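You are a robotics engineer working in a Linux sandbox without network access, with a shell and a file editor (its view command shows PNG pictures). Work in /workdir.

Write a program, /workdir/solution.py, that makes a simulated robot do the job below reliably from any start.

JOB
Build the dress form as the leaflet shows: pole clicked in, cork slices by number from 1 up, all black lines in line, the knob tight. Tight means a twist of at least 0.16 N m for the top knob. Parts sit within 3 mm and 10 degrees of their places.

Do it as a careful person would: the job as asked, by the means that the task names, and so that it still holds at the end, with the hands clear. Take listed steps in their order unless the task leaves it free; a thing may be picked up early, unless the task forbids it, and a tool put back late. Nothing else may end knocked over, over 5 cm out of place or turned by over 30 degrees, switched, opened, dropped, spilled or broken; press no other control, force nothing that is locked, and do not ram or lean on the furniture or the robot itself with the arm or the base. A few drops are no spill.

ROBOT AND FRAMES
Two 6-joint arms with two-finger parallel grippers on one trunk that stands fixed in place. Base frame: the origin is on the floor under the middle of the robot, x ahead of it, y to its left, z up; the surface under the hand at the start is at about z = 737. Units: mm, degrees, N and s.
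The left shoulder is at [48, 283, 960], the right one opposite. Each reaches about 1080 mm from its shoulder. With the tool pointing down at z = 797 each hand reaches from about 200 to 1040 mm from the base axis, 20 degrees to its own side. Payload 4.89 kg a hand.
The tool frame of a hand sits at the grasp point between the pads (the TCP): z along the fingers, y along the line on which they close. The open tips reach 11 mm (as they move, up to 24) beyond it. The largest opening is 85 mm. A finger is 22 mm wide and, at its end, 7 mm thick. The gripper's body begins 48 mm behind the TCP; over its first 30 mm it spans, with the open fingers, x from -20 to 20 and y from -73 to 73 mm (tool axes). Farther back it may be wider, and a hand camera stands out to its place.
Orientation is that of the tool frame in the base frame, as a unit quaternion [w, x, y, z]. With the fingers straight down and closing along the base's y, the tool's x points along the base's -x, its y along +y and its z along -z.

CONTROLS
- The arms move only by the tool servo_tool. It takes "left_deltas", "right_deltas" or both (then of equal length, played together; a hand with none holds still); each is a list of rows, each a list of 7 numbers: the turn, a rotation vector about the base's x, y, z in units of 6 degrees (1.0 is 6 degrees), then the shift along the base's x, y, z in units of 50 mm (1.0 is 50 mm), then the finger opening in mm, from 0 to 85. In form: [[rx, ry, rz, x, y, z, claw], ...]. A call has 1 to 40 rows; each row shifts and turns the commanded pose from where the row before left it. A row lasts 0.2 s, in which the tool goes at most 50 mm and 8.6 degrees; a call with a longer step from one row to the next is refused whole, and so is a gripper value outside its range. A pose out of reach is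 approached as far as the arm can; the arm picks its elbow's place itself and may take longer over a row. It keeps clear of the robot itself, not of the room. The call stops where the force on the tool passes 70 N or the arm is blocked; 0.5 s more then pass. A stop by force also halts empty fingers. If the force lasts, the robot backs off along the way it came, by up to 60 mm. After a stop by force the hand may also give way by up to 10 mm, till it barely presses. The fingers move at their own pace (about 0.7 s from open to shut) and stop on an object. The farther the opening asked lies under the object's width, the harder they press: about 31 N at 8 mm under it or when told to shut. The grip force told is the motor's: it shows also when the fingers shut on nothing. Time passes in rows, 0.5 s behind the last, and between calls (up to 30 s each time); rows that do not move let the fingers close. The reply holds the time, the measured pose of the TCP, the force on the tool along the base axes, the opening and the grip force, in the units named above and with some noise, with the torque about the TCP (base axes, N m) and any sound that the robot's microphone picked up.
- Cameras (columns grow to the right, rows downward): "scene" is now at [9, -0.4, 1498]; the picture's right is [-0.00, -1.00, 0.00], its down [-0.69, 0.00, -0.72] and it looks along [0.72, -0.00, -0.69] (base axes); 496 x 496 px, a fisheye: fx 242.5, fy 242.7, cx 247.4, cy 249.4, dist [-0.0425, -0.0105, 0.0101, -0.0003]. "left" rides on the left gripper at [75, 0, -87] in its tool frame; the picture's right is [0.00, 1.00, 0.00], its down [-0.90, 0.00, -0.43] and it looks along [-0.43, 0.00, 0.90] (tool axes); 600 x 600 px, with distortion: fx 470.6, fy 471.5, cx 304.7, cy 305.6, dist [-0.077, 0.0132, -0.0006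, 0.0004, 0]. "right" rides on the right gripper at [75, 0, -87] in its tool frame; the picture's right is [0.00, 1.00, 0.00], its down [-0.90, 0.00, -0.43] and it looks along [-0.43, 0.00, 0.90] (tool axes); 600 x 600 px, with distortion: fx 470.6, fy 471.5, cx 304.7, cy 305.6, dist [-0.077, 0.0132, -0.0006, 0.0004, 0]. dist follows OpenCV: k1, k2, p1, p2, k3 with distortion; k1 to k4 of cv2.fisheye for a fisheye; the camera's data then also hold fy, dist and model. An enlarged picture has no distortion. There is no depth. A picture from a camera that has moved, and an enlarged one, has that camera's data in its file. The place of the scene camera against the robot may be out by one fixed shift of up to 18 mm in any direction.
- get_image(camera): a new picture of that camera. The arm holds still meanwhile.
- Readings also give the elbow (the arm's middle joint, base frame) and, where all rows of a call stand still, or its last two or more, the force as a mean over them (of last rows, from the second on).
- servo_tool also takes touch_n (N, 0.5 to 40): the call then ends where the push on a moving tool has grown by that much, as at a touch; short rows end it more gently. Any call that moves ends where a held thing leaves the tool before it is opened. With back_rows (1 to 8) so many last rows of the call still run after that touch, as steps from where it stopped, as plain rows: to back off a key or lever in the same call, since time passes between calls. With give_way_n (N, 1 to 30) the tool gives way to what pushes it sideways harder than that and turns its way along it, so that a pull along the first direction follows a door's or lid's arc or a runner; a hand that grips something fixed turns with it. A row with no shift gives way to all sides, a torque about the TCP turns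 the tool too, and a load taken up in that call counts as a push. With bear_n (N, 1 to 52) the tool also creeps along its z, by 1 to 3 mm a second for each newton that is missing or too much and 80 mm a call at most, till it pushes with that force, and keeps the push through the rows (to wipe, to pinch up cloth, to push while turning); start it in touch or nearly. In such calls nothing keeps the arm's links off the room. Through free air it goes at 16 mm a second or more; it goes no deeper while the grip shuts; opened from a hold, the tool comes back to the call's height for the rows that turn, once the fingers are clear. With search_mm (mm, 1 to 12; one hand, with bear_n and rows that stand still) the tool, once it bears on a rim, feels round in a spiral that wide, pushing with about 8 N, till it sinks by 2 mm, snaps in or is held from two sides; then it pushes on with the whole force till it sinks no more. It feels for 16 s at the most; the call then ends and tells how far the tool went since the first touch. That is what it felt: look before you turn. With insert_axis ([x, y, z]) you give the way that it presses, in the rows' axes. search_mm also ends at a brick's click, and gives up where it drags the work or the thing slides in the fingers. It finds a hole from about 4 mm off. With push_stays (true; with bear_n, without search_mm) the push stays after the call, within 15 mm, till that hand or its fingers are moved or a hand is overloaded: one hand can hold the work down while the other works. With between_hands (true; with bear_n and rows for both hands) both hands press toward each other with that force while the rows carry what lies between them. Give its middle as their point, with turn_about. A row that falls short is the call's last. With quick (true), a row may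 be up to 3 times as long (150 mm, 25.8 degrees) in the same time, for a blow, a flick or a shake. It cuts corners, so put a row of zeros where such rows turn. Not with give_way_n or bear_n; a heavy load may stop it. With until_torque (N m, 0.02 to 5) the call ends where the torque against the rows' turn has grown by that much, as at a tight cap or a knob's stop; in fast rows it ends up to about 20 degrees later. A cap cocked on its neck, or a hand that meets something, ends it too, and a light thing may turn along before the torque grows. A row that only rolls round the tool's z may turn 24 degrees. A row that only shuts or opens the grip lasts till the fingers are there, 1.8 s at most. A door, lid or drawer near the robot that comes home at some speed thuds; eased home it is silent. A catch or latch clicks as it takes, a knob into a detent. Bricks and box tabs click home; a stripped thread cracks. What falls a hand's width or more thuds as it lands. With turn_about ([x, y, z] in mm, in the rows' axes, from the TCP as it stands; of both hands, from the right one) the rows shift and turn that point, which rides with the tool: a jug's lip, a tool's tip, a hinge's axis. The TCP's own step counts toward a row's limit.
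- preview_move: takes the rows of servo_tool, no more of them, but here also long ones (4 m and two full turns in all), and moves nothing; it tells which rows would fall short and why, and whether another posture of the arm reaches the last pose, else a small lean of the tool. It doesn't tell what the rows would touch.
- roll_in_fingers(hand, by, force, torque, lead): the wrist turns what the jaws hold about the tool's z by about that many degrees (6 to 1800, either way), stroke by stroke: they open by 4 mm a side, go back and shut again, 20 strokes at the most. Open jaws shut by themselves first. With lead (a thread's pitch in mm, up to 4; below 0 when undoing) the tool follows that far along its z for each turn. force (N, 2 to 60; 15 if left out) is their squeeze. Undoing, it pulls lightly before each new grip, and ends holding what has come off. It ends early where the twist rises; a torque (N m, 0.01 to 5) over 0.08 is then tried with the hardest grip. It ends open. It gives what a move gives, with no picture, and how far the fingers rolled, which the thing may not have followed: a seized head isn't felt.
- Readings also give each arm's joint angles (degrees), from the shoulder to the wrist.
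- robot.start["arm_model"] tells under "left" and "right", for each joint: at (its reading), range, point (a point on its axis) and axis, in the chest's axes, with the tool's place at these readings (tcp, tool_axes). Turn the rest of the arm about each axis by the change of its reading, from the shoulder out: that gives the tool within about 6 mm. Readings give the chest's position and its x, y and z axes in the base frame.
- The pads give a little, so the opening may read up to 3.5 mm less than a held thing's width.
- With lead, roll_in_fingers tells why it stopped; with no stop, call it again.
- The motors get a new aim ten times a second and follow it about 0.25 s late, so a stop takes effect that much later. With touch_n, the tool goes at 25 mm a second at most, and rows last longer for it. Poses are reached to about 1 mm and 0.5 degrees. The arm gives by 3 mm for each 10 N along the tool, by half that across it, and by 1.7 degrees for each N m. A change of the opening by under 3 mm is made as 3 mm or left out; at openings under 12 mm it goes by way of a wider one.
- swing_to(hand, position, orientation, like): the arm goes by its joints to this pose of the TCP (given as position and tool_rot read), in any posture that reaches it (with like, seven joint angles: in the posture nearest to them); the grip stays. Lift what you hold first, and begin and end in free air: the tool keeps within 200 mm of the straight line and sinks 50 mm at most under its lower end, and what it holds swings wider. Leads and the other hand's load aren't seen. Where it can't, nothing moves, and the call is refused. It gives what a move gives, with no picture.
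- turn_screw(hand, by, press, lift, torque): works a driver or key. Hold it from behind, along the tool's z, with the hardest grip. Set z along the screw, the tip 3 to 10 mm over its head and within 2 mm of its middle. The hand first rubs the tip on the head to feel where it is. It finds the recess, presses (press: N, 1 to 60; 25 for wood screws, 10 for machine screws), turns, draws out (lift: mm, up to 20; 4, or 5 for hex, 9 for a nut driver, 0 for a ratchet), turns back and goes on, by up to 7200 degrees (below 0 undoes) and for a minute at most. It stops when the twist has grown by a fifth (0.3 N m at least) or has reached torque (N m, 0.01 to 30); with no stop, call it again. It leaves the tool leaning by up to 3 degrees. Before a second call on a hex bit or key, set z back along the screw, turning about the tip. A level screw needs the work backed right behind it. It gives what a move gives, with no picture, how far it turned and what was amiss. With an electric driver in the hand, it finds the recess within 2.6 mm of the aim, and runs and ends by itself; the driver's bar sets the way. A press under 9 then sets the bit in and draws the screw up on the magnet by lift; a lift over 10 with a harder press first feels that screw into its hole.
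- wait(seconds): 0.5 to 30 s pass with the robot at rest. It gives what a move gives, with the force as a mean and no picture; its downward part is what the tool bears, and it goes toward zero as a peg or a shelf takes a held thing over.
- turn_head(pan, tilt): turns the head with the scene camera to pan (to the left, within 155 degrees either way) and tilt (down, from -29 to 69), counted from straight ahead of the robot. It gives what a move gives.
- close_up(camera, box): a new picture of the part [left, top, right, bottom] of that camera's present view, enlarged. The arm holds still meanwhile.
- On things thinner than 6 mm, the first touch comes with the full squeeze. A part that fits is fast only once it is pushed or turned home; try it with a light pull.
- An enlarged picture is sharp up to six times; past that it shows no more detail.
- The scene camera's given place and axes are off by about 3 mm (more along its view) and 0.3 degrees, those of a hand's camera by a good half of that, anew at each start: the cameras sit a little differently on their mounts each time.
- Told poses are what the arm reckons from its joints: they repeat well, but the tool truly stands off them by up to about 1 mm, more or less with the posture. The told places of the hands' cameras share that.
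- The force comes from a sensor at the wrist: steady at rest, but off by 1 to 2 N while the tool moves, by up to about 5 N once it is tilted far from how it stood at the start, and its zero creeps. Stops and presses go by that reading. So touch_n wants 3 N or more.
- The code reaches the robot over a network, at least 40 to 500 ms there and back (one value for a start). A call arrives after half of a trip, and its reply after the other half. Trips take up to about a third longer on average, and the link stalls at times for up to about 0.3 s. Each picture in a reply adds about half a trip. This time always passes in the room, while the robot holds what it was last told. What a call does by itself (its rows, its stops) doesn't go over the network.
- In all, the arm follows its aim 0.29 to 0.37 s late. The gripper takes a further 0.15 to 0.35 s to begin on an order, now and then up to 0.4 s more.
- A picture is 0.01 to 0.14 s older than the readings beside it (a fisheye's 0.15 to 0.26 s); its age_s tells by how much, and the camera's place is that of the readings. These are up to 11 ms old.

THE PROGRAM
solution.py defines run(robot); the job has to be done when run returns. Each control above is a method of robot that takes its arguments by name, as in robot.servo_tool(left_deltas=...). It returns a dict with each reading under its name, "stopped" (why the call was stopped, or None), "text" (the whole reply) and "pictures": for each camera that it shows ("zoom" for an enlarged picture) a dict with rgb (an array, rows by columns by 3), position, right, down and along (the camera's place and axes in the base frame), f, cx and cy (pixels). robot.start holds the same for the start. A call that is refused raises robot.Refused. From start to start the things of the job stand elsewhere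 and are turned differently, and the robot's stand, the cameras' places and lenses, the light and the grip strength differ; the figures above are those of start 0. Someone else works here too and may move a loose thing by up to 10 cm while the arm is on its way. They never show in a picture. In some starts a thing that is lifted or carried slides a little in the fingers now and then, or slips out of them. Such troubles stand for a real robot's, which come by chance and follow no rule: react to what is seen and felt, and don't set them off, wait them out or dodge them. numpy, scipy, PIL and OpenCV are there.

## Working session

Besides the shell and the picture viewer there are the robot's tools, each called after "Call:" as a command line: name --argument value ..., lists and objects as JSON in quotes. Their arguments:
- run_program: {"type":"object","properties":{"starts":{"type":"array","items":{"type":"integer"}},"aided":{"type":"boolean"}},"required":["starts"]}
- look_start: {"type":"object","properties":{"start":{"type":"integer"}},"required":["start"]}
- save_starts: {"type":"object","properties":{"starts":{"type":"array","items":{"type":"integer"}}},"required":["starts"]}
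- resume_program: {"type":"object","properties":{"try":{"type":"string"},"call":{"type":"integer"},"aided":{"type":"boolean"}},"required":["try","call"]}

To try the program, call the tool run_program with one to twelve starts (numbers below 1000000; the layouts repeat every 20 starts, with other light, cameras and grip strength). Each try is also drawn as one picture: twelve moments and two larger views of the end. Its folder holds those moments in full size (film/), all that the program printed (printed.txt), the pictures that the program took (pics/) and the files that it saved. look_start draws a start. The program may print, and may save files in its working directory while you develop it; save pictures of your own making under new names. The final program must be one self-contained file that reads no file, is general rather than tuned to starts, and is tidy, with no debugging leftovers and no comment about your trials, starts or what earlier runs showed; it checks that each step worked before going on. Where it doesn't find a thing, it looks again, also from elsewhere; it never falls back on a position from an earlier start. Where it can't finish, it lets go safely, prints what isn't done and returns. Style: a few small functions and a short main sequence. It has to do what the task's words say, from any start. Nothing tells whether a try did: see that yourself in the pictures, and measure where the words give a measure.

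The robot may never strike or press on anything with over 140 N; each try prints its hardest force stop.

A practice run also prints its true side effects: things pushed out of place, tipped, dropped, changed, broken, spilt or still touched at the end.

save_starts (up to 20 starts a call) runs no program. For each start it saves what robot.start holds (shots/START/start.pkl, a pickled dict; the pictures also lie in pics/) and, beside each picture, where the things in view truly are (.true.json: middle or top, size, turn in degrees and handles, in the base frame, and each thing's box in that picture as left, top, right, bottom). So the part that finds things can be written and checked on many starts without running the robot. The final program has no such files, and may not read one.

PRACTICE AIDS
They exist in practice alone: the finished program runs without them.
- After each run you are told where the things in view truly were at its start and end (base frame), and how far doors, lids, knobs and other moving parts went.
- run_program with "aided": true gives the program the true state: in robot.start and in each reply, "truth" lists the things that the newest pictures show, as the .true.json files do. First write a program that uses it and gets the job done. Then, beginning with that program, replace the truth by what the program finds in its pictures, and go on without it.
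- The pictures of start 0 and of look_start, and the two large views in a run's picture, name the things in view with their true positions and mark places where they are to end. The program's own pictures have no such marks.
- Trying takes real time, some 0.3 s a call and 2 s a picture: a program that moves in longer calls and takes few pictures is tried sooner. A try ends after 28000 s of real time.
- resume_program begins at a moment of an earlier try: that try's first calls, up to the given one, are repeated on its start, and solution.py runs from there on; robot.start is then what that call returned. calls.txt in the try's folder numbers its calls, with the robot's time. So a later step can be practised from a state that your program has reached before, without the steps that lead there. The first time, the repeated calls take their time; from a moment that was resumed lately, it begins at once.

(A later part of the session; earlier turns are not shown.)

```bash
cd /workdir; wc -l dev/p*.py dev/dbg.py; cat dev/p1.py
```

```text
  319 dev/p1.py
  290 dev/p1_region.py
  178 dev/p2.py
  331 dev/p3.py
  426 dev/p4.py
   60 dev/dbg.py
 1604 total
"""Builds the dress form: pole, collar, cork slices 1 to 11, neck piece and knob.

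Parts are found by fitting their outlines to the pictures. Every pose is a 4 x 4 matrix in the
base frame (mm). A part's own frame lies in the middle of its slot on its lower face, with x
along the slot, z up and the black line towards -y.
"""
from collections import namedtuple
from contextlib import suppress
from functools import cache
from itertools import pairwise, product

import cv2
import numpy as np
from scipy.sparse.csgraph import dijkstra
from scipy.spatial import cKDTree
from scipy.spatial.transform import Rotation

# ---------------------------------------------------------------- geometry

UP = np.array([0.0, 0.0, 1.0])


def frame(place=(0, 0, 0), yaw=0, pitch=0, roll=0):
    pose = np.eye(4)
    pose[:3, :3] = Rotation.from_euler("ZYX", [yaw, pitch, roll], degrees=True).as_matrix()
    pose[:3, 3] = place
    return pose


def moved(pose, shift):
    pose = pose.copy()
    pose[:3, 3] += shift
    return pose


def turned(pose, turn, pivot):
    change = frame(pivot)
    change[:3, :3] = Rotation.from_rotvec(turn, degrees=True).as_matrix()
    return change @ moved(pose, -pivot)


def placed(pose, points):
    return np.asarray(points) @ pose[:3, :3].T + pose[:3, 3]


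def yaw_of(pose):
    return np.degrees(np.arctan2(pose[1, 0], pose[0, 0]))


def tilt_of(pose):
    return np.degrees(np.arccos(np.clip(pose[2, 2], -1, 1)))


def wrapped(angle):
    return (angle + 180) % 360 - 180


def unit(vectors):
    return vectors / (np.linalg.norm(vectors, axis=-1, keepdims=True) + 1e-9)


def ring(z, side, front=None, back=None, power=2):
    """A level oval that reaches so far to the sides, front and back; a high power squares it."""
    angles = np.linspace(0, 2 * np.pi, 48, endpoint=False)
    c, s = np.cos(angles), np.sin(angles)
    r = (abs(c) ** power + abs(s) ** power) ** (-1 / power)
    return np.c_[side * r * c, np.where(s < 0, front or side, back or side) * r * s, np.full(48, z)]


def oblong(z, half, near, far):
    return np.array([[-half, near, z], [half, near, z], [half, far, z], [-half, far, z]], float)


def beads(polygon, gap):
    """Evenly spaced points round a closed polygon, and its direction at each of them."""
    sides = np.roll(polygon, -1, 0) - polygon
    ends = np.cumsum(np.linalg.norm(sides, axis=1))
    gap = min(gap, ends[-1] / 24)
    way = np.arange(gap / 2, ends[-1], gap)
    i = np.searchsorted(ends, way)
    return polygon[i] + sides[i] - unit(sides[i]) * (ends[i] - way)[:, None], unit(sides[i])


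# ---------------------------------------------------------------- the parts of the kit

SLICES = tuple(range(1, 12))
SLOT = 7.3, 4.3  # half length and half width
# The body's cross sections from the hips up (side, front, back); a slice lies between two.
SECTIONS = [(46, 28, 30.3), (44.9, 26.3, 31.4), (43, 25.8, 30.6), (38, 24.3, 26), (32.5, 22.3, 21.7),
            (30.9, 22, 19.9), (33.9, 24.5, 21.5), (37.4, 29.9, 22.9), (39.5, 33.6, 23.8),
            (41.8, 28.2, 23.7), (46.4, 20.8, 21.2), (27.2, 16.2, 16.7)]
# The other parts, as the arguments of their rings from the bottom up.
PROFILES = {"collar": [(0, 15.4), (1, 16), (35, 16), (36, 15)],
            "neck": [(0, 12.8), (1, 13.5), (21, 13.5), (22, 13.3)],
            "knob": [(0, 13.5), (15, 13.5), (19, 11.6), (22, 9.5), (24, 3)],
            "foot": [(0, 65), (8, 65), (17, 23), (40, 17)],
            "block": [(0, 20, 20, 20, 7.5), (30, 20, 20, 20, 7.5)],
            "pole": [(0, 7, 4, 4, 40), (249, 7, 4, 4, 40), (256, 3), (268, 3)],
            "pole end": [(0, 7, 4, 4, 40), (25, 7, 4, 4, 40)],
            "pin": [(0, 7, 4, 4, 40), (19, 3)]}
# Outlines of the printed figures, in fifths of a millimetre.
FIGURES = {
    ".": "0,16 0,1 15,1 15,16",
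    "0": "21,84 7,80 0,68 0,15 7,4 21,0 35,4 42,15 42,68 35,80/21,70 25,67 25,18 21,14 16,18 16,67",
    "1": "16,83 0,71 0,61 10,63 10,1 26,1 26,83",
    "2": "12,84 2,74 0,52 16,52 17,66 21,69 26,67 26,56 23,46 2,18 0,1 42,1 42,16 19,16 42,48 "
         "43,71 32,83",
    "3": "25,84 10,81 2,74 0,59 16,59 21,70 26,63 25,56 18,52 17,40 23,37 25,30 23,15 17,16 "
         "16,32 0,31 2,8 14,0 33,3 41,14 41,36 36,46 41,54 42,69 38,79",
    "4": "16,83 0,27 0,14 24,14 25,1 41,1 41,14 45,14 45,27 41,27 41,83/24,71 25,27 14,27",
    "5": "2,82 2,40 15,40 19,47 25,46 25,17 21,15 17,18 15,31 0,31 1,11 10,2 27,0 37,6 42,18 "
         "42,45 36,57 26,61 17,57 17,68 40,68 40,82",
    "6": "20,84 7,80 1,67 0,24 2,11 8,3 21,0 35,3 42,16 42,40 34,51 16,50 16,68 24,71 28,60 "
         "41,60 41,74 34,81/21,39 26,35 26,18 22,14 16,17 16,34",
    "7": "41,83 0,83 0,69 24,69 8,27 3,1 21,1 26,30 41,68",
    "8": "20,84 5,80 0,70 0,56 5,47 0,38 0,16 7,4 21,0 35,4 41,16 41,39 36,47 41,55 41,71 35,81"
         "/21,40 26,36 26,19 21,15 16,19 16,37/21,71 27,62 21,51 15,62",
    "9": "20,84 9,81 2,72 0,53 3,38 12,32 26,35 26,18 22,15 18,16 16,25 1,25 2,11 8,3 20,0 35,3 "
         "42,16 43,58 40,75 32,82/18,69 25,67 26,50 20,46 17,52"}
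MATERIALS = {"foot": "dark", "collar": "dark", "knob": "dark", "neck": "white", "pole": "white",
             "block": "cork"}
# For each material, a mix of red, green and blue in which it stands out from boards and mat.
TINTS = {"cork": (1, 0, -1), "dark": (1, -1.6, 0.5), "white": (1, 0, 0), "metal": (0, 0, 0)}


def label(name):
    return f"slice {name}" if name in SLICES else f"the {name}"


def material(name):
    return "cork" if name in SLICES else MATERIALS.get(name, "metal")


def printed(number, z):
    """The outlines of a slice's number on both sides of its slot."""
    outlines, x = [], 0
    for figure in str(number) + "." * (number in (6, 9)):
        loops = [np.array([p.split(",") for p in loop.split()], float) / 5 + (x, -8.4)
                 for loop in FIGURES[figure].split("/")]
        outlines += [np.c_[loop, np.full(len(loop), z)] for loop in loops]
        x = loops[0][:, 0].max() + 1.1
    middle = {4: 22.5, 5: 21, 11: 17}.get(number, 23)
    return [loop + (side * middle - (x - 1.1) / 2, 0, 0) for side in (-1, 1) for loop in outlines]


@cache
def shape(name):
    """A part's rings from the bottom up, and the outlines of its dark marks."""
    a, b = SLOT
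    if name in SLICES:
        rings = [ring(0, *SECTIONS[name - 1], 2.4), ring(16, *SECTIONS[name], 2.4)]
        line = oblong(16, 1.5, rings[1][:, 1].min(), -6.2)
        return np.array(rings), [oblong(16, a, -b, b), line, *printed(name, 16)]
    rings = np.array([ring(*section) for section in PROFILES[name]])
    top = rings[-1, 0, 2]
    marks = [oblong(top, a + 1.3, -b - 1.3, b + 1.3), oblong(top - 1.4, a, -b, b)]
    if name == "foot":
        marks.append(oblong(16.7, 1.5, -48, -25))
    return rings, marks if name in ("foot", "block", "collar", "neck") else []


def body(name):
    return shape(name)[0].reshape(-1, 3)


def height(name):
    return body(name)[:, 2].max()


def middle_of(name, pose):
    return placed(pose, UP * height(name) / 2)


def radius_of(name):
    return np.linalg.norm(body(name) - UP * height(name) / 2, axis=1).max()


def overturned(name, pose):
    return pose @ frame(UP * height(name), 0, 180)


def resting(name, place, yaw, pitch=0, spin=0):
    """The pose of a part that rests on a place: spun about its axis, tipped, then turned."""
    pose = frame(yaw=yaw, pitch=pitch) @ frame(yaw=spin)
    return moved(pose, place - np.r_[middle_of(name, pose)[:2], placed(pose, body(name))[:, 2].min()])


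def ways_to_rest(name, place, fallen):
    """The poses in which a part may stand on a place, or lie there after a fall."""
    if name in SLICES or name == "foot":
        turns = product(range(0, 360, 15), [180 * fallen])
    elif name == "pole":
        turns = product(range(0, 360, 3), [90], (0, 90))
    elif fallen:
        turns = product(range(0, 360 if name == "knob" else 180, 20), [90])
    else:
        turns = product(range(0, 1 if name == "knob" else 180, 30))
    return [resting(name, place, *turn) for turn in turns]


# ---------------------------------------------------------------- fitting parts to pictures

# What a fit may change: shifts along x, y and z, then turns about them.
ANY_WAY, UPRIGHT, ON_LEVEL = (1, 1, 1, 1, 1, 1), (1, 1, 1, 0, 0, 1), (1, 1, 0, 0, 0, 1)


def score_of(fit):
    return fit[0]


def sampled(image, pixels, outside=np.nan):
    return cv2.remap(image, pixels.astype(np.float32), None, cv2.INTER_LINEAR,
                     borderValue=(np.ones(3) * outside).tolist())


class View:
    """An undistorted picture with its camera."""

    def __init__(self, picture, camera_error=0):
        self.rgb = cv2.GaussianBlur(picture["rgb"].astype(np.float32), (0, 0), 1.0)
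        self.eye, self.f = np.add(picture["position"], camera_error), picture["f"]
        lens = [[self.f, 0, picture["cx"]], [0, self.f, picture["cy"]], [0, 0, 1]]
        self.lens = np.array(lens) @ [picture["right"], picture["down"], picture["along"]]
        dy, dx = np.gradient(cv2.GaussianBlur(self.rgb, (0, 0), 1.0), axis=(0, 1))
        grain = np.dstack([(dx * dx - dy * dy).sum(2), (2 * dx * dy).sum(2)])
        self.grain = grain / (np.linalg.norm(grain, axis=2, keepdims=True) + 12) ** 0.8

    def pixels(self, points):
        q = (points - self.eye) @ self.lens.T
        return (q[..., :2] / q[..., 2:]).astype(np.float32)

    def scale(self, point):
        """Pixels to the millimetre at a point."""
        return self.f / ((point - self.eye) @ self.lens[2])

    def edges(self, name, pose):
        """Points on the part's visible edges, their directions, and which lie round dark marks."""
        rings, marks = shape(name)
        hull = cv2.convexHull(self.pixels(placed(pose, body(name))), returnPoints=False)[:, 0]
        loops = [body(name)[hull]]
        if (marks or name == "pin") and tilt_of(pose) < 60:
            loops += [rings[-1], *marks]
        points, ways = zip(*[beads(loop, 1.3 if i > 1 else 2) for i, loop in enumerate(loops)])
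        dark = np.concatenate([np.full(len(p), i > 1) for i, p in enumerate(points)])
        return placed(pose, np.vstack(points)), np.vstack(ways) @ pose[:3, :3].T, dark

    def slide(self, name, poses, reach):
        """Shifts each pose, level and by up to reach, to where edges and colour match best."""
        middle = middle_of(name, poses[0])
        centre, scale = self.pixels(middle), self.scale(middle)
        size = int(radius_of(name) * 1.2) + 4
        steps = np.arange(-size - reach, size + reach + 1) * scale
        grid = np.dstack(np.meshgrid(steps, steps)) + centre
        grain = sampled(cv2.GaussianBlur(self.grain, (0, 0), 1.2 * scale), grid, 0)
        tint = sampled(self.rgb, grid, self.rgb.mean((0, 1))) @ TINTS[material(name)]
        edge_matches, tint_matches = [], []
        for pose in poses:
            points, ways, _ = self.edges(name, pose)
            dx, dy = unit(self.pixels(points + ways) - self.pixels(points)).T
            at = np.int32(np.rint((self.pixels(points) - centre) / scale + size).clip(0, 2 * size))
            lines = np.zeros((2 * size + 1, 2 * size + 1, 2), np.float32)
            filled = cv2.fillPoly(lines[..., 0].copy(), [cv2.convexHull(at)], 1)
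            lines[at[:, 1], at[:, 0]] = np.c_[dy * dy - dx * dx, -2 * dx * dy] / len(at) ** 0.5
            edge_matches.append(cv2.matchTemplate(grain, lines, cv2.TM_CCORR))
            tint_matches.append(cv2.matchTemplate(np.float32(tint), filled, cv2.TM_CCOEFF_NORMED))
        found = []
        for pose, match in zip(poses, edge_matches / (np.max(edge_matches) + 1e-6) + tint_matches):
            _, best, _, (u, v) = cv2.minMaxLoc(match)
            ray = np.linalg.solve(self.lens, [*grid[v + size, u + size], 1])
            found.append((best, moved(pose, self.eye - middle + ray * (middle - self.eye)[2] / ray[2])))
        return [pose for _, pose in sorted(found, key=score_of, reverse=True)]

    def misses(self, points, ways, dark, reach):
        """For each edge point: its normal, how far along that the picture's edge is, how clear."""
        pixels, scale = self.pixels(points), self.scale(points.mean(0))
        normals = unit(self.pixels(points + ways) - pixels)[:, None, ::-1] * (-1, 1)
        steps = np.linspace(-reach, reach, 31) * scale
        probes = pixels[:, None] + normals * steps[:, None]
        rise = np.nan_to_num(sampled(self.rgb, probes + normals) - sampled(self.rgb, probes - normals))
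        rise = np.where(dark[:, None], rise.sum(2) / 1.7, np.linalg.norm(rise, axis=2))
        best = (rise * (1 - 0.5 * (steps / steps[-1]) ** 2)).argmax(1)[:, None]
        top = np.take_along_axis(rise, best, 1)
        peak = np.maximum(rise - 0.6 * top, 0) * (abs(steps - steps[best]) < 3) + 1e-9
        clear = np.clip(top[:, 0] / 4 - 0.5, 0, 1)
        return normals[:, 0] / scale, peak @ steps / peak.sum(1) / scale, clear

    def refine(self, name, pose, free):
        """Pulls a pose onto the picture's edges. Gives the share of edges that fit, and the pose."""
        coarse = max(1.0, 2 / self.scale(pose[:3, 3]))
        for reach in np.geomspace(3, 0.8, 7) * coarse:
            points, ways, dark = self.edges(name, pose)
            normals, miss, clear = self.misses(points, ways, dark, reach)
            middle = points.mean(0)
            nudges = [*np.eye(3), *np.cross(np.radians(np.eye(3))[:, None], points - middle)]
            effect = np.array([((self.pixels(points + nudge) - self.pixels(points)) * normals).sum(1)
                               for nudge in nudges]).T * free
            step = np.zeros(6)
            for spread in reach * np.array([1, 0.5, 0.25, 0.2]):
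                weighted = effect.T * clear / (1 + ((miss - effect @ step) / spread) ** 2) ** 2
                step = np.linalg.solve(weighted @ effect + 0.05 * reach * np.eye(6), weighted @ miss)
            pose = moved(turned(pose, step[3:], middle), step[:3])
        points, ways, dark = self.edges(name, pose)
        normals, miss, clear = self.misses(points, ways, dark, coarse)
        if not dark.any() and material(name) != "metal":
            pixels = self.pixels(points)
            inward = unit(normals * ((self.pixels(middle) - pixels) * normals).sum(1, keepdims=True))
            inside, outside = sampled(self.rgb, pixels + np.multiply.outer((3, -3), inward) * self.scale(middle))
            clear = clear * np.where((inside - outside) @ TINTS[material(name)] > 2, 1, 0.4)
        return np.average(clear / (1 + (miss / 0.35 / coarse) ** 4), weights=1 + dark), pose

    def fit(self, name, guesses, reach, free=ANY_WAY):
        """The best fit of a part from some guesses of its pose, as a score and a pose."""
        starts = self.slide(name, guesses, reach)[:4 if name in SLICES else 24] + guesses[:1]
        best = max((self.refine(name, pose, free) for pose in starts), key=score_of)
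        for nudge, sign in product(np.diag([3, 3, 0, 14, 14, 0]) * free, (1, -1)):
            if best[0] < (0.85 if name in SLICES else 0.6) and nudge.any():
                start = turned(best[1], sign * nudge[3:], placed(best[1], UP * height(name)))
                best = max(best, self.refine(name, moved(start, sign * nudge[:3]), free), key=score_of)
        return best
```

```bash
cd /workdir; cat dev/p2.py
```

```text
# ---------------------------------------------------------------- the arms

CAMERA = np.array([75.0, 0.0, -87.0])  # a hand's camera in its tool frame


class Trouble(Exception):
    """A step did not work."""


def tool(place, bearing=180, tilt=0):
    """A tool pose: fingers down, camera towards the bearing; tilt swings the fingers that way."""
    return frame(place, bearing, -tilt, 180)


def backed(pose, distance):
    return pose @ frame((0, 0, -distance))


def tip_reach(opening):
    return np.sqrt(57.15 ** 2 - (opening / 2 - 5) ** 2) - 32.2


def gripper_balls(opening):
    """Balls (x, y, z, radius) that fill the gripper and its camera, in the tool frame."""
    w, tip = opening / 2, tip_reach(opening)
    half = [(x, w + 3.5, tip - back, 3.5) for x in (-8.5, 0, 8.5) for back in (3, 11, 19)]
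    half += [(x, w + r, tip - back, r) for x in (-4, 4) for back, r in ((27, 8), (42, 12), (58, 15))]
    half += [(0, w / 2 + 33, -66, 20), (0, 15, -68, 21), (0, 40, -92, 24), (-36, 12, -100, 22),
             (80, 6, -100, 17)]
    middle = [(55, 0, -112, 16), (0, 0, -125, 44), (0, 0, -165, 48), (0, 0, -200, 50)]
    return np.vstack([half, np.multiply(half, (1, -1, 1, 1)), middle])


def apart(poses, others):
    """The mm plus degrees from each of some poses to each of some others."""
    cosine = (np.einsum("aij,bij->ab", poses[:, :3, :3], others[:, :3, :3]) - 1) / 2
    shift = np.linalg.norm(poses[:, None, :3, 3] - others[:, :3, 3], axis=2)
    return shift + np.degrees(np.arccos(cosine.clip(-1, 1)))


def line(start, end, gap=11.5):
    """Closely spaced poses from start to end."""
    a, b = (np.r_[p[:3, 3], Rotation.from_matrix(p[:3, :3]).as_euler("ZYX", degrees=True)]
            for p in (start, end))
    change = np.r_[(b - a)[:3], wrapped((b - a)[3:])]
    count = int(max(np.linalg.norm(change[:3]) / gap, abs(change[3:]).sum() / 2.05)) + 1
    steps = a + np.linspace(0, 1, count + 1)[1:, None] * change
    poses = np.tile(np.eye(4), (count, 1, 1))
    poses[:, :3, :3] = Rotation.from_euler("ZYX", steps[:, 3:], degrees=True).as_matrix()
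    poses[:, :3, 3] = steps[:, :3]
    return poses


def strides(poses):
    """Every fourth pose of a line, ending on its last."""
    return list(poses[(len(poses) - 1) % 4::4])


class Hand:
    def __init__(self, robot, name):
        self.robot, self.name, self.reading = robot, name, robot.start
        self.side = 1 if name == "left" else -1
        self.shoulder = np.array([60, 420 * self.side, 960])
        self.home = tool((400, 300 * self.side, 1300))
        self.camera_error = np.zeros(3)
        self.claw = 85
        self.load = self.held = None  # the name of the part in the fingers, its pose in the tool

    def read(self, key):
        return np.array(self.reading[f"{self.name}_{key}"])

    @property
    def pose(self):
        pose = frame(self.read("position"))
        pose[:3, :3] = Rotation.from_quat(self.read("tool_rot"), scalar_first=True).as_matrix()
        return pose

    def holding_at(self, pose):
        """The tool pose that brings the load to a pose."""
        return pose @ np.linalg.inv(self.held)

    def arm_balls(self, poses):
        """Balls that fill wrist and forearm at these poses, and the mm or degrees to their limits."""
        x, z = poses[:, :3, 0], poses[:, :3, 2]
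        wrist = poses[:, :3, 3] - 242 * z - self.shoulder
        radius = np.maximum(np.hypot(wrist[:, 0], wrist[:, 1]), 135)
        heading = np.arctan2(wrist[:, 1], wrist[:, 0]) + self.side * np.arcsin(134 / radius)
        left = np.c_[-np.sin(heading), np.cos(heading), 0 * heading]
        outward = unit(np.cross(z, left))
        inner = wrist - 100 * outward
        outer = inner + 134 * self.side * left
        span = np.linalg.norm(outer, axis=1, keepdims=True).clip(200, 816)
        along = (425 ** 2 - 392 ** 2 + span ** 2) / (2 * span)
        elbow = unit(outer) * along + np.cross(unit(outer), left) * np.sqrt(425 ** 2 - along ** 2)
        centres = np.stack([wrist, inner, *np.linspace(outer, elbow, 6)], 1) + self.shoulder
        roll, swing = np.degrees(np.arccos(np.clip([(x * outward).sum(1), abs((z * left).sum(1))], -1, 1)))
        spare = np.min([810 - span[:, 0], span[:, 0] - 230, radius - 230, roll - 7, swing - 26], 0)
        return np.dstack([centres, np.full(centres.shape[:2], 70)]), spare

    def play(self, poses, **options):
        """Moves through the poses, one to a row. Gives the reason if it was stopped."""
        rows = [[*Rotation.from_matrix(b[:3, :3] @ a[:3, :3].T).as_rotvec(degrees=True) / 6,
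                 *(b - a)[:3, 3] / 50, self.claw] for a, b in pairwise([self.pose, *poses])]
        for i in range(0, len(rows), 40):
            deltas = {f"{self.name}_deltas": np.array(rows[i:i + 40]).round(5).tolist()}
            self.reading = self.robot.servo_tool(**deltas, **options)
            stopped = self.reading["stopped"]
            if self.load and (self.read("grip_width") < 4 or "left the tool" in str(stopped)):
                self.load = None
                raise Trouble("it slipped out of the fingers")
            if stopped:
                return stopped
        return None

    def glide(self, *goals):
        """Moves straight from goal to goal through free air."""
        legs = [line(a, b) for a, b in pairwise([self.pose, *goals])]
        stopped = self.play(sum(map(strides, legs), []) + [legs[-1][-1]])
        if stopped:
            raise Trouble(f"the {self.name} hand was stopped: {stopped}")

    def feel(self, goal, newtons):
        """Moves slowly towards the goal until it touches. Gives the distance that is left."""
        self.play(list(line(self.pose, goal, gap=6.5)), touch_n=newtons)
        return np.linalg.norm((goal - self.pose)[:3, 3])

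    def force(self):
        self.play([self.pose] * 2)
        return self.read("mean force")

    def open_to(self, width):
        self.load, self.claw = None, min(float(width), 85)
        self.play([self.pose])

    def let_go(self, back=70):
        self.open_to(self.read("grip_width") + 14)
        self.glide(backed(self.pose, back))

    def lower(self, level):
        """Lowers the load to a level, yielding to sideways pushes. Gives the distance left."""
        rest, left = self.force(), np.inf
        for _ in range(10):
            self.feel(moved(self.pose, UP * (level - 6 - (self.pose @ self.held)[2, 3])), 6)
            before, left = left, (self.pose @ self.held)[2, 3] - level
            if left < 3:
                break
            sideways = (self.force() - rest) * (1, 1, 0)
            if np.linalg.norm(sideways) > 1.5:
                self.play([moved(self.pose, 0.7 * unit(sideways) + 2 * UP)])
            elif before - left < 0.6:
                break
        return left

    def look(self, point, radius):
        """An enlarged picture of what lies within a radius of a point."""
        lens = self.robot.start["pictures"][self.name]
        x, y, z = placed(np.linalg.inv(self.pose), point) - CAMERA
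        scale, size = lens["f"] / (0.903 * z - 0.43 * x), len(lens["rgb"])
        half = min(radius * scale, size / 2)
        middle = lens["cx"] + scale * y, lens["cy"] - scale * (0.903 * x + 0.43 * z)
        middle = np.clip(middle, half, size - half)
        box = [int(v) for v in (*(middle - half), *(middle + half))]
        picture = self.robot.close_up(camera=self.name, box=box)["pictures"]["zoom"]
        return View(picture, self.pose[:3, :3] @ self.camera_error)

    def sight(self, name, guess, reach, free, least):
        """Looks for a part near a guess of its pose; the fit has to score at least so much."""
        view = self.look(middle_of(name, guess), radius_of(name) + reach + 8)
        score, pose = view.fit(name, [guess], reach, free)
        if score < least:
            raise Trouble(f"{label(name)} is not where it was expected")
        return pose

    def check_load(self, free=ANY_WAY):
        """Sees how the load really sits in the fingers."""
        self.held = np.linalg.inv(self.pose) @ self.sight(self.load, self.pose @ self.held, 12, free, 0.4)
```

```bash
cd /workdir; cat dev/p3.py
```

```text
# ---------------------------------------------------------------- the bench and what lies on it

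CELL = 2
CHART = np.dstack(np.mgrid[250:1350:CELL, -950:950:CELL])  # x and y of the cells of a top view
BOARD = 10  # thickness of the felt boards
PIN_TOP = 286  # above the table, like the heights of the seats, which are in the leaflet's order
SEATS = {"pole": 18, "collar": 40, **{n: 76 + 15.9 * (n - 1) for n in SLICES}, "neck": 251, "knob": 275}
SURE = {"foot": 0.6, **dict.fromkeys(SLICES, 0.77), "block": 0.5, "knob": 0.6, "collar": 0.65, "neck": 0.58,
        "pole": 0.6}


def freedom(name):
    return ANY_WAY if name in (*SLICES, "pole") else UPRIGHT


def cells(points):
    index = ((np.asarray(points)[..., :2] - CHART[0, 0]) / CELL).round().astype(int)
    return tuple(np.moveaxis(index.clip(0, np.subtract(CHART.shape[:2], 1)), -1, 0))


def grown(mask, mm):
    """A mask widened by so much, or narrowed for less than 0."""
    change = cv2.dilate if mm > 0 else cv2.erode
    return change(np.uint8(mask), np.ones((2 * abs(mm) // CELL + 1,) * 2, np.uint8)) > 0


def painted(hulls):
    mask = np.zeros(CHART.shape[:2], np.uint8)
    for corners in hulls:
        cv2.fillConvexPoly(mask, cv2.convexHull(np.int32(corners)), 1)
    return mask > 0


def large_patches(mask):
    """The outlines of the patches of over a square decimetre, the largest first."""
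    outlines, _ = cv2.findContours(np.uint8(grown(grown(mask, -4), 4)), cv2.RETR_EXTERNAL,
                                   cv2.CHAIN_APPROX_SIMPLE)
    large = [outline for outline in outlines if cv2.contourArea(outline) > (100 / CELL) ** 2]
    return sorted(large, key=cv2.contourArea, reverse=True)


def colour_areas(rgb):
    """Sorts a top view by colour, measured against the green mat."""
    light = np.log(rgb + 4)
    light -= np.median(light[light[..., 1] - light[..., 0] > 0.25], 0)
    bright = light[..., 1]
    red, blue = light[..., 0] - bright, light[..., 2] - bright
    table = painted([np.vstack(large_patches(red < 0.25))])
    grey, warm = table & (red > 0.3) & (red < 0.55), table & (red > 0.55)
    felt = large_patches(grey & (blue > 0.1) & (bright < 0.42))[:2]
    cork = warm & (blue < -0.12) & (bright > -0.4)
    return {"table": table, "mat": red < 0.25, "cork": cork, "dark": warm & ~cork & (bright < 0.2),
            "white": grey & (bright > 0.45),
            "boards": grown(painted([cv2.boxPoints(cv2.minAreaRect(c)) for c in felt]), 8)}


def room_points(areas, table):
    """Points on the things that stand round the work, and on the wall along the table's right."""
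    other = areas["table"] & ~areas["mat"] & ~grown(areas["boards"], 6)
    count, labels = cv2.connectedComponents(np.uint8(grown(grown(other, -72), 90) & other))
    points = []
    for thing in (labels == i for i in range(1, count)):
        if areas["cork"][thing].mean() > 0.4:
            heights = thing * 72.0  # folded cloth
        else:
            heights = thing * np.minimum(3.2 * CELL * thing.cumsum(0), 280)  # the leaflet leans back
        xy, heights = CHART[::4, ::4][thing[::4, ::4]], heights[::4, ::4][thing[::4, ::4]]
        points += [np.c_[xy, table + heights * share] for share in (0.5, 0.95, 1)]
    rows = np.flatnonzero(areas["table"].any(1))[120:-120]
    edge = np.polyfit(CHART[rows, 0, 0], CHART[0, areas["table"][rows].argmax(1), 1], 1)
    x, z = np.mgrid[0:1300:25, table:1600:25].reshape(2, -1)
    return np.vstack([*points, np.c_[x, np.polyval(edge, x), z]])


@cache
def skin(name):
    """Points all over a part's surface."""
    rings = shape(name)[0]
    rings = [rings[0] * UP, *rings, rings[-1] * UP]
    points = np.vstack([np.linspace(a, b, int(abs(a - b).max() / 4) + 2).reshape(-1, 3)
                        for a, b in pairwise(rings)])
    return points[np.unique((points / 4).round(), axis=0, return_index=True)[1]]


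class Bench:
    """Keeps track of the parts, and moves the hands among them."""

    def __init__(self, robot):
        self.robot, self.hands = robot, [Hand(robot, "left"), Hand(robot, "right")]
        self.table = 737.0  # roughly, until it is measured
        self.scene_error, self.eye = np.zeros(3), None
        self.parts, self.built, self.pins = {}, [], {}
        self.areas = {"boards": np.zeros(CHART.shape[:2], bool)}
        self.room, self.tree, self.tree_of = np.zeros((0, 3)), None, None
        self.dice = np.random.default_rng(0)

    def ground(self, points):
        return self.table + BOARD * self.areas["boards"][cells(points)]

    def loose(self):
        return [name for name in self.parts if name not in ("foot", "block", "pole", *self.built)]

    def missing(self):
        return [name for name in SURE if name not in (*self.parts, *(hand.load for hand in self.hands))]

    def seat(self, name):
        foot = self.parts["foot"]
        return frame((*foot[:2, 3], self.table + SEATS[name]), yaw_of(foot))

    def note_built(self, name):
        self.built.append(name)
        self.parts[name] = self.seat(name)

    def nearest_hands(self, place):
        return sorted(self.hands, key=lambda hand: -hand.side * place[1])

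    def obstacles(self, without=None):
        others = {name: pose for name, pose in self.parts.items() if name != without}
        state = [id(self.room)] + [(name, pose.tobytes()) for name, pose in others.items()]
        if state != self.tree_of:
            skins = [placed(pose, skin(name)) for name, pose in others.items()]
            self.tree, self.tree_of = cKDTree(np.vstack([self.room, *skins])), state
        return self.tree

    def clear(self, hand, poses, balls, margin, without=None):
        """Whether the hand reaches all poses, and keeps that margin from everything."""
        poses, margin = np.asarray(poses), np.reshape(margin, (-1, 1))
        arm, spare = hand.arm_balls(poses)
        if np.any(spare[:, None] < np.minimum(margin, 4)):
            return False
        centres = np.hstack([arm[..., :3], balls[:, :3] @ poses[:, :3, :3].mT + poses[:, None, :3, 3]])
        radii = np.r_[arm[0, :, 3], balls[:, 3]]
        if np.any(centres[..., 2] - radii - self.ground(centres) < margin / 2):
            return False
        other_hand = hand.home[:3, 3] * (1, -1, 1) + 130 * UP
        if np.any(np.linalg.norm(centres - other_hand, axis=2) < radii + 150):
            return False
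        gaps, _ = self.obstacles(without).query(centres, distance_upper_bound=90)
        return bool(np.all(gaps - radii >= margin))

    def waypoints(self, hand, ends):
        """Poses that may lie on a way between two others: above and before them, and at random."""
        top = ends[:, 2, 3].max()
        for end, level, pull in product(ends, (top, top + 60, self.table + 150, self.table + 350), (0, 100, 220)):
            yield moved(end, pull * unit((hand.home - end)[:3, 3] * (1, 1, 0)) + UP * (level - end[2, 3]))
        for end, _ in product(ends, range(40)):
            yield turned(moved(end, self.dice.normal(30 * UP, 50)), UP * self.dice.normal(0, 30), end[:3, 3])
            x, y, z, bearing = self.dice.uniform((420, -100, 100, 0), (800, 450, 380, 360))
            yield tool((x, y * hand.side, self.table + z), bearing, np.degrees(np.arcsin(end[2, 0])))

    def route(self, hand, goal, balls, margin):
        """The poses along the shortest free way to the goal; None if there is none."""
        ends = np.array([hand.pose, goal])

        def free(poses):
            return self.clear(hand, poses, balls, np.minimum(apart(poses, ends).min(1) / 90, 1) * (margin + 5) - 5)

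        nodes = np.array([*ends, *(pose for pose in self.waypoints(hand, ends) if free(pose[None]))])
        lengths = apart(nodes, nodes) + 40
        passable = cache(lambda i, j: free(line(nodes[i], nodes[j])))
        while (onward := dijkstra(lengths, indices=1, return_predecessors=True)[1])[0] > 0:
            way = [0]
            while way[-1] != 1:
                way.append(onward[way[-1]])
            blocked = [leg for leg in pairwise(way) if not passable(*leg)]
            if not blocked:
                return list(nodes[way[1:]])
            for i, j in blocked:
                lengths[i, j] = lengths[j, i] = np.inf
        return None

    def go(self, hand, goal):
        """Takes the hand to a goal by a free way, with the other hand out of it."""
        for other in self.hands:
            if other is not hand and goal is not hand.home:
                self.park(other)
        balls = np.vstack([gripper_balls(hand.read("grip_width")), gripper_balls(hand.claw)])
        if hand.load:
            points = placed(hand.held, skin(hand.load)[::7])
            balls = np.vstack([balls, np.c_[points, np.zeros(len(points))]])
        route = self.route(hand, goal, balls, 18) or self.route(hand, goal, balls, 7)
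        if not route:
            raise Trouble(f"no free way for the {hand.name} hand")
        hand.glide(*route)

    def park(self, hand):
        if not np.allclose(hand.pose[:3, 3], hand.home[:3, 3], atol=10):
            self.go(hand, hand.home)

    def hidden_by(self, names):
        """The cells that these parts cover in the scene camera's view."""
        rays = [placed(self.parts[name], body(name)) - self.eye for name in names]
        spots = [self.eye + r * (self.table + BOARD - self.eye[2]) / r[:, 2:] for r in rays]
        return painted([np.transpose(cells(points)[::-1]) for points in spots])

    def survey(self):
        """Charts the bench with the scene camera, and forgets the parts that have gone."""
        for hand in self.hands:
            self.park(hand)
        size = len(self.robot.start["pictures"]["scene"]["rgb"])
        boxes = [[int(size * v) for v in (x, 0.37, x + 0.28, 0.65)] for x in (0.13, 0.36, 0.59)]
        views = [View(self.robot.close_up(camera="scene", box=box)["pictures"]["zoom"], self.scene_error)
                 for box in boxes]
        plane = np.dstack([CHART, np.full(CHART.shape[:2], self.table + BOARD)])
        self.eye = views[0].eye
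        self.areas = colour_areas(np.max([sampled(v.rgb, v.pixels(plane), 0) for v in views], 0))
        if not self.built:
            self.room = room_points(self.areas, self.table)
        for name in self.loose():
            if self.areas[material(name)][self.hidden_by([name])].mean() < 0.12:
                del self.parts[name]
        return views

    def leads(self, name):
        """Places to look for a part: unexplained patches of its colour, then all over the table."""
        tried = np.zeros(CHART.shape[:2], bool)
        size = max(int(np.ptp(body(name)[:, 1]) * 0.7 / CELL), 9)
        for _ in range(16):
            patches = self.areas[material(name)] & ~grown(self.hidden_by(self.parts), 4)
            cluttered = np.zeros(tried.shape, bool)
            cluttered[cells(self.room)] = True
            weight = cv2.blur(np.float32(patches & ~grown(cluttered, 8) & ~tried), (size, size))
            _, best, _, (j, i) = cv2.minMaxLoc(cv2.blur(weight, (size, size)))
            if best < 0.12:
                break
            tried |= np.linalg.norm(CHART - CHART[i, j], axis=2) < 20
            yield CHART[i, j], 30
        places = CHART[30::60, ::60][grown(self.areas["table"], 30)[30::60, ::60]]
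        middle = self.parts.get("foot", frame((700, 0, 0)))[:2, 3]
        yield from ((place, 70) for place in sorted(places, key=lambda p: np.linalg.norm(p - middle)))

    def glance(self, place, radius):
        """A picture of a place from above the height of the pole; None if no hand gets there."""
        for short, hand in product(range(0, 240, 40), self.nearest_hands(place)):
            spot = place[:2] - (25, 0) + short * unit(hand.home[:2, 3] - place[:2])
            pose = tool((*spot, self.table + 335))
            if self.clear(hand, [pose], gripper_balls(85), 10) and not hand.load:
                hand.claw = 85
                self.go(hand, pose)
                return hand.look(place, radius)
        return None

    def settled(self, name, pose):
        """Sets a part that stands level or lies flat exactly on the ground.

        A part with two like ends is taken to have toppled outwards, off its board."""
        sunk = self.ground(middle_of(name, pose)) - placed(pose, body(name))[:, 2].min()
        if name in ("collar", "neck") and tilt_of(pose) > 80 and pose[:3, 2] @ (pose - self.seat(name))[:3, 3] < 0:
            pose = overturned(name, pose)
        if abs(sunk) > 8 or 4 < tilt_of(pose) < 80 or name in ("foot", "pole"):
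            return pose
        if tilt_of(pose) > 80:
            return moved(pose, UP * sunk)
        return frame((*placed(pose, UP * height(name))[:2], self.ground(pose[:3, 3])), yaw_of(pose))

    def pin_of(self, pole):
        """Where the pin's top is if the pole stands about in this pose; else None."""
        guess = moved(pole, UP * (height("pole") - height("pin")))
        view = self.glance(middle_of("pin", guess), 36)
        score, pin = view.fit("pin", [guess], 14, ON_LEVEL) if view else (0, None)
        return placed(pin, UP * height("pin")) if score > 0.35 else None

    def recognise(self, view, names, place, reach, fallen):
        """Notes the one of these parts that a picture shows near a place. Gives whether any."""
        fits = [(*view.fit(name, ways_to_rest(name, place, fallen), reach, freedom(name)), name) for name in names]
        score, pose, name = max(fits, key=score_of)
        gaps = [np.linalg.norm(middle_of(name, pose) - middle_of(*part)) for part in self.parts.items()]
        if score > SURE[name] and min(gaps, default=np.inf) > (30 if fallen and name in SLICES else 14):
            self.parts[name] = self.settled(name, pose)
        return name in self.parts

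    def search(self, name):
        """Looks at one lead after another until the part is found; notes others on the way."""
        if name == "pole" and self.pin_of(self.parts["block"]) is not None:
            self.parts[name] = self.parts["block"]
            return
        for spot, reach in self.leads(name):
            place = np.r_[spot, self.ground(spot)]
            kin = [n for n in self.missing() if material(n) == material(name) and (n == "pole") == (name == "pole")]
            reach += 100 * (name == "pole")
            view = self.glance(place, reach + max(radius_of(name), 47) + 8)
            if view and (name == "pole" or not self.recognise(view, kin, place, reach, False)):
                self.recognise(view, [n for n in kin if n not in ("foot", "block")] or kin, place, reach, True)
            if name in self.parts:
                return
        raise Trouble(f"{label(name)} is nowhere to be seen")

    def find_missing(self):
        if self.missing():
            self.survey()
        while self.missing():
            self.search(self.missing()[0])
        self.parts.update({name: self.seat(name) for name in self.built})

    def calibrate(self, hand):
        """Finds the offset of a hand's camera from two opposite views of a slice.

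        Gives the height at which this camera sees the boards."""
        level = [n for n in SLICES if np.isclose(self.parts[n][2, 3], self.table + BOARD)]
        level.sort(key=lambda n: np.linalg.norm(self.parts[n][:2, 3] - (650, 200 * hand.side)))
        for name, bearing in product(level, (90, 130)):
            poses = [tool(placed(self.parts[name], 90 * UP), bearing + half) for half in (0, 180)]
            if not self.clear(hand, poses, gripper_balls(85), 15):
                continue
            with suppress(Trouble):
                tops = []
                for pose in poses:
                    self.go(hand, pose)
                    tops.append(placed(hand.sight(name, self.parts[name], 15, UPRIGHT, SURE[name]), 16 * UP))
                hand.camera_error[:2] = ((tops[1] - tops[0]) @ poses[0][:3, :3])[:2] / 2
                return np.mean(tops, 0)[2] - 16
        return self.table + BOARD

    def take_stock(self):
        """Finds every part and the table's height, and brings the cameras into agreement."""
        self.robot.turn_head(pan=0, tilt=45)
        self.survey()
        self.search("foot")
        foot = self.parts["foot"]
        self.table = foot[2, 3]
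        _, seen = max((view.fit("foot", [foot], 30, UPRIGHT) for view in self.survey()), key=score_of)
        self.scene_error = (foot - seen)[:3, 3]
        self.find_missing()
        levels = [self.calibrate(hand) for hand in self.hands]
        for hand, level in zip(self.hands, levels):
            hand.camera_error[2] = level - np.mean(levels)
        rise = np.mean(levels) - BOARD - self.table
        self.table += rise
        self.parts = {name: moved(pose, UP * rise) for name, pose in self.parts.items()}
```

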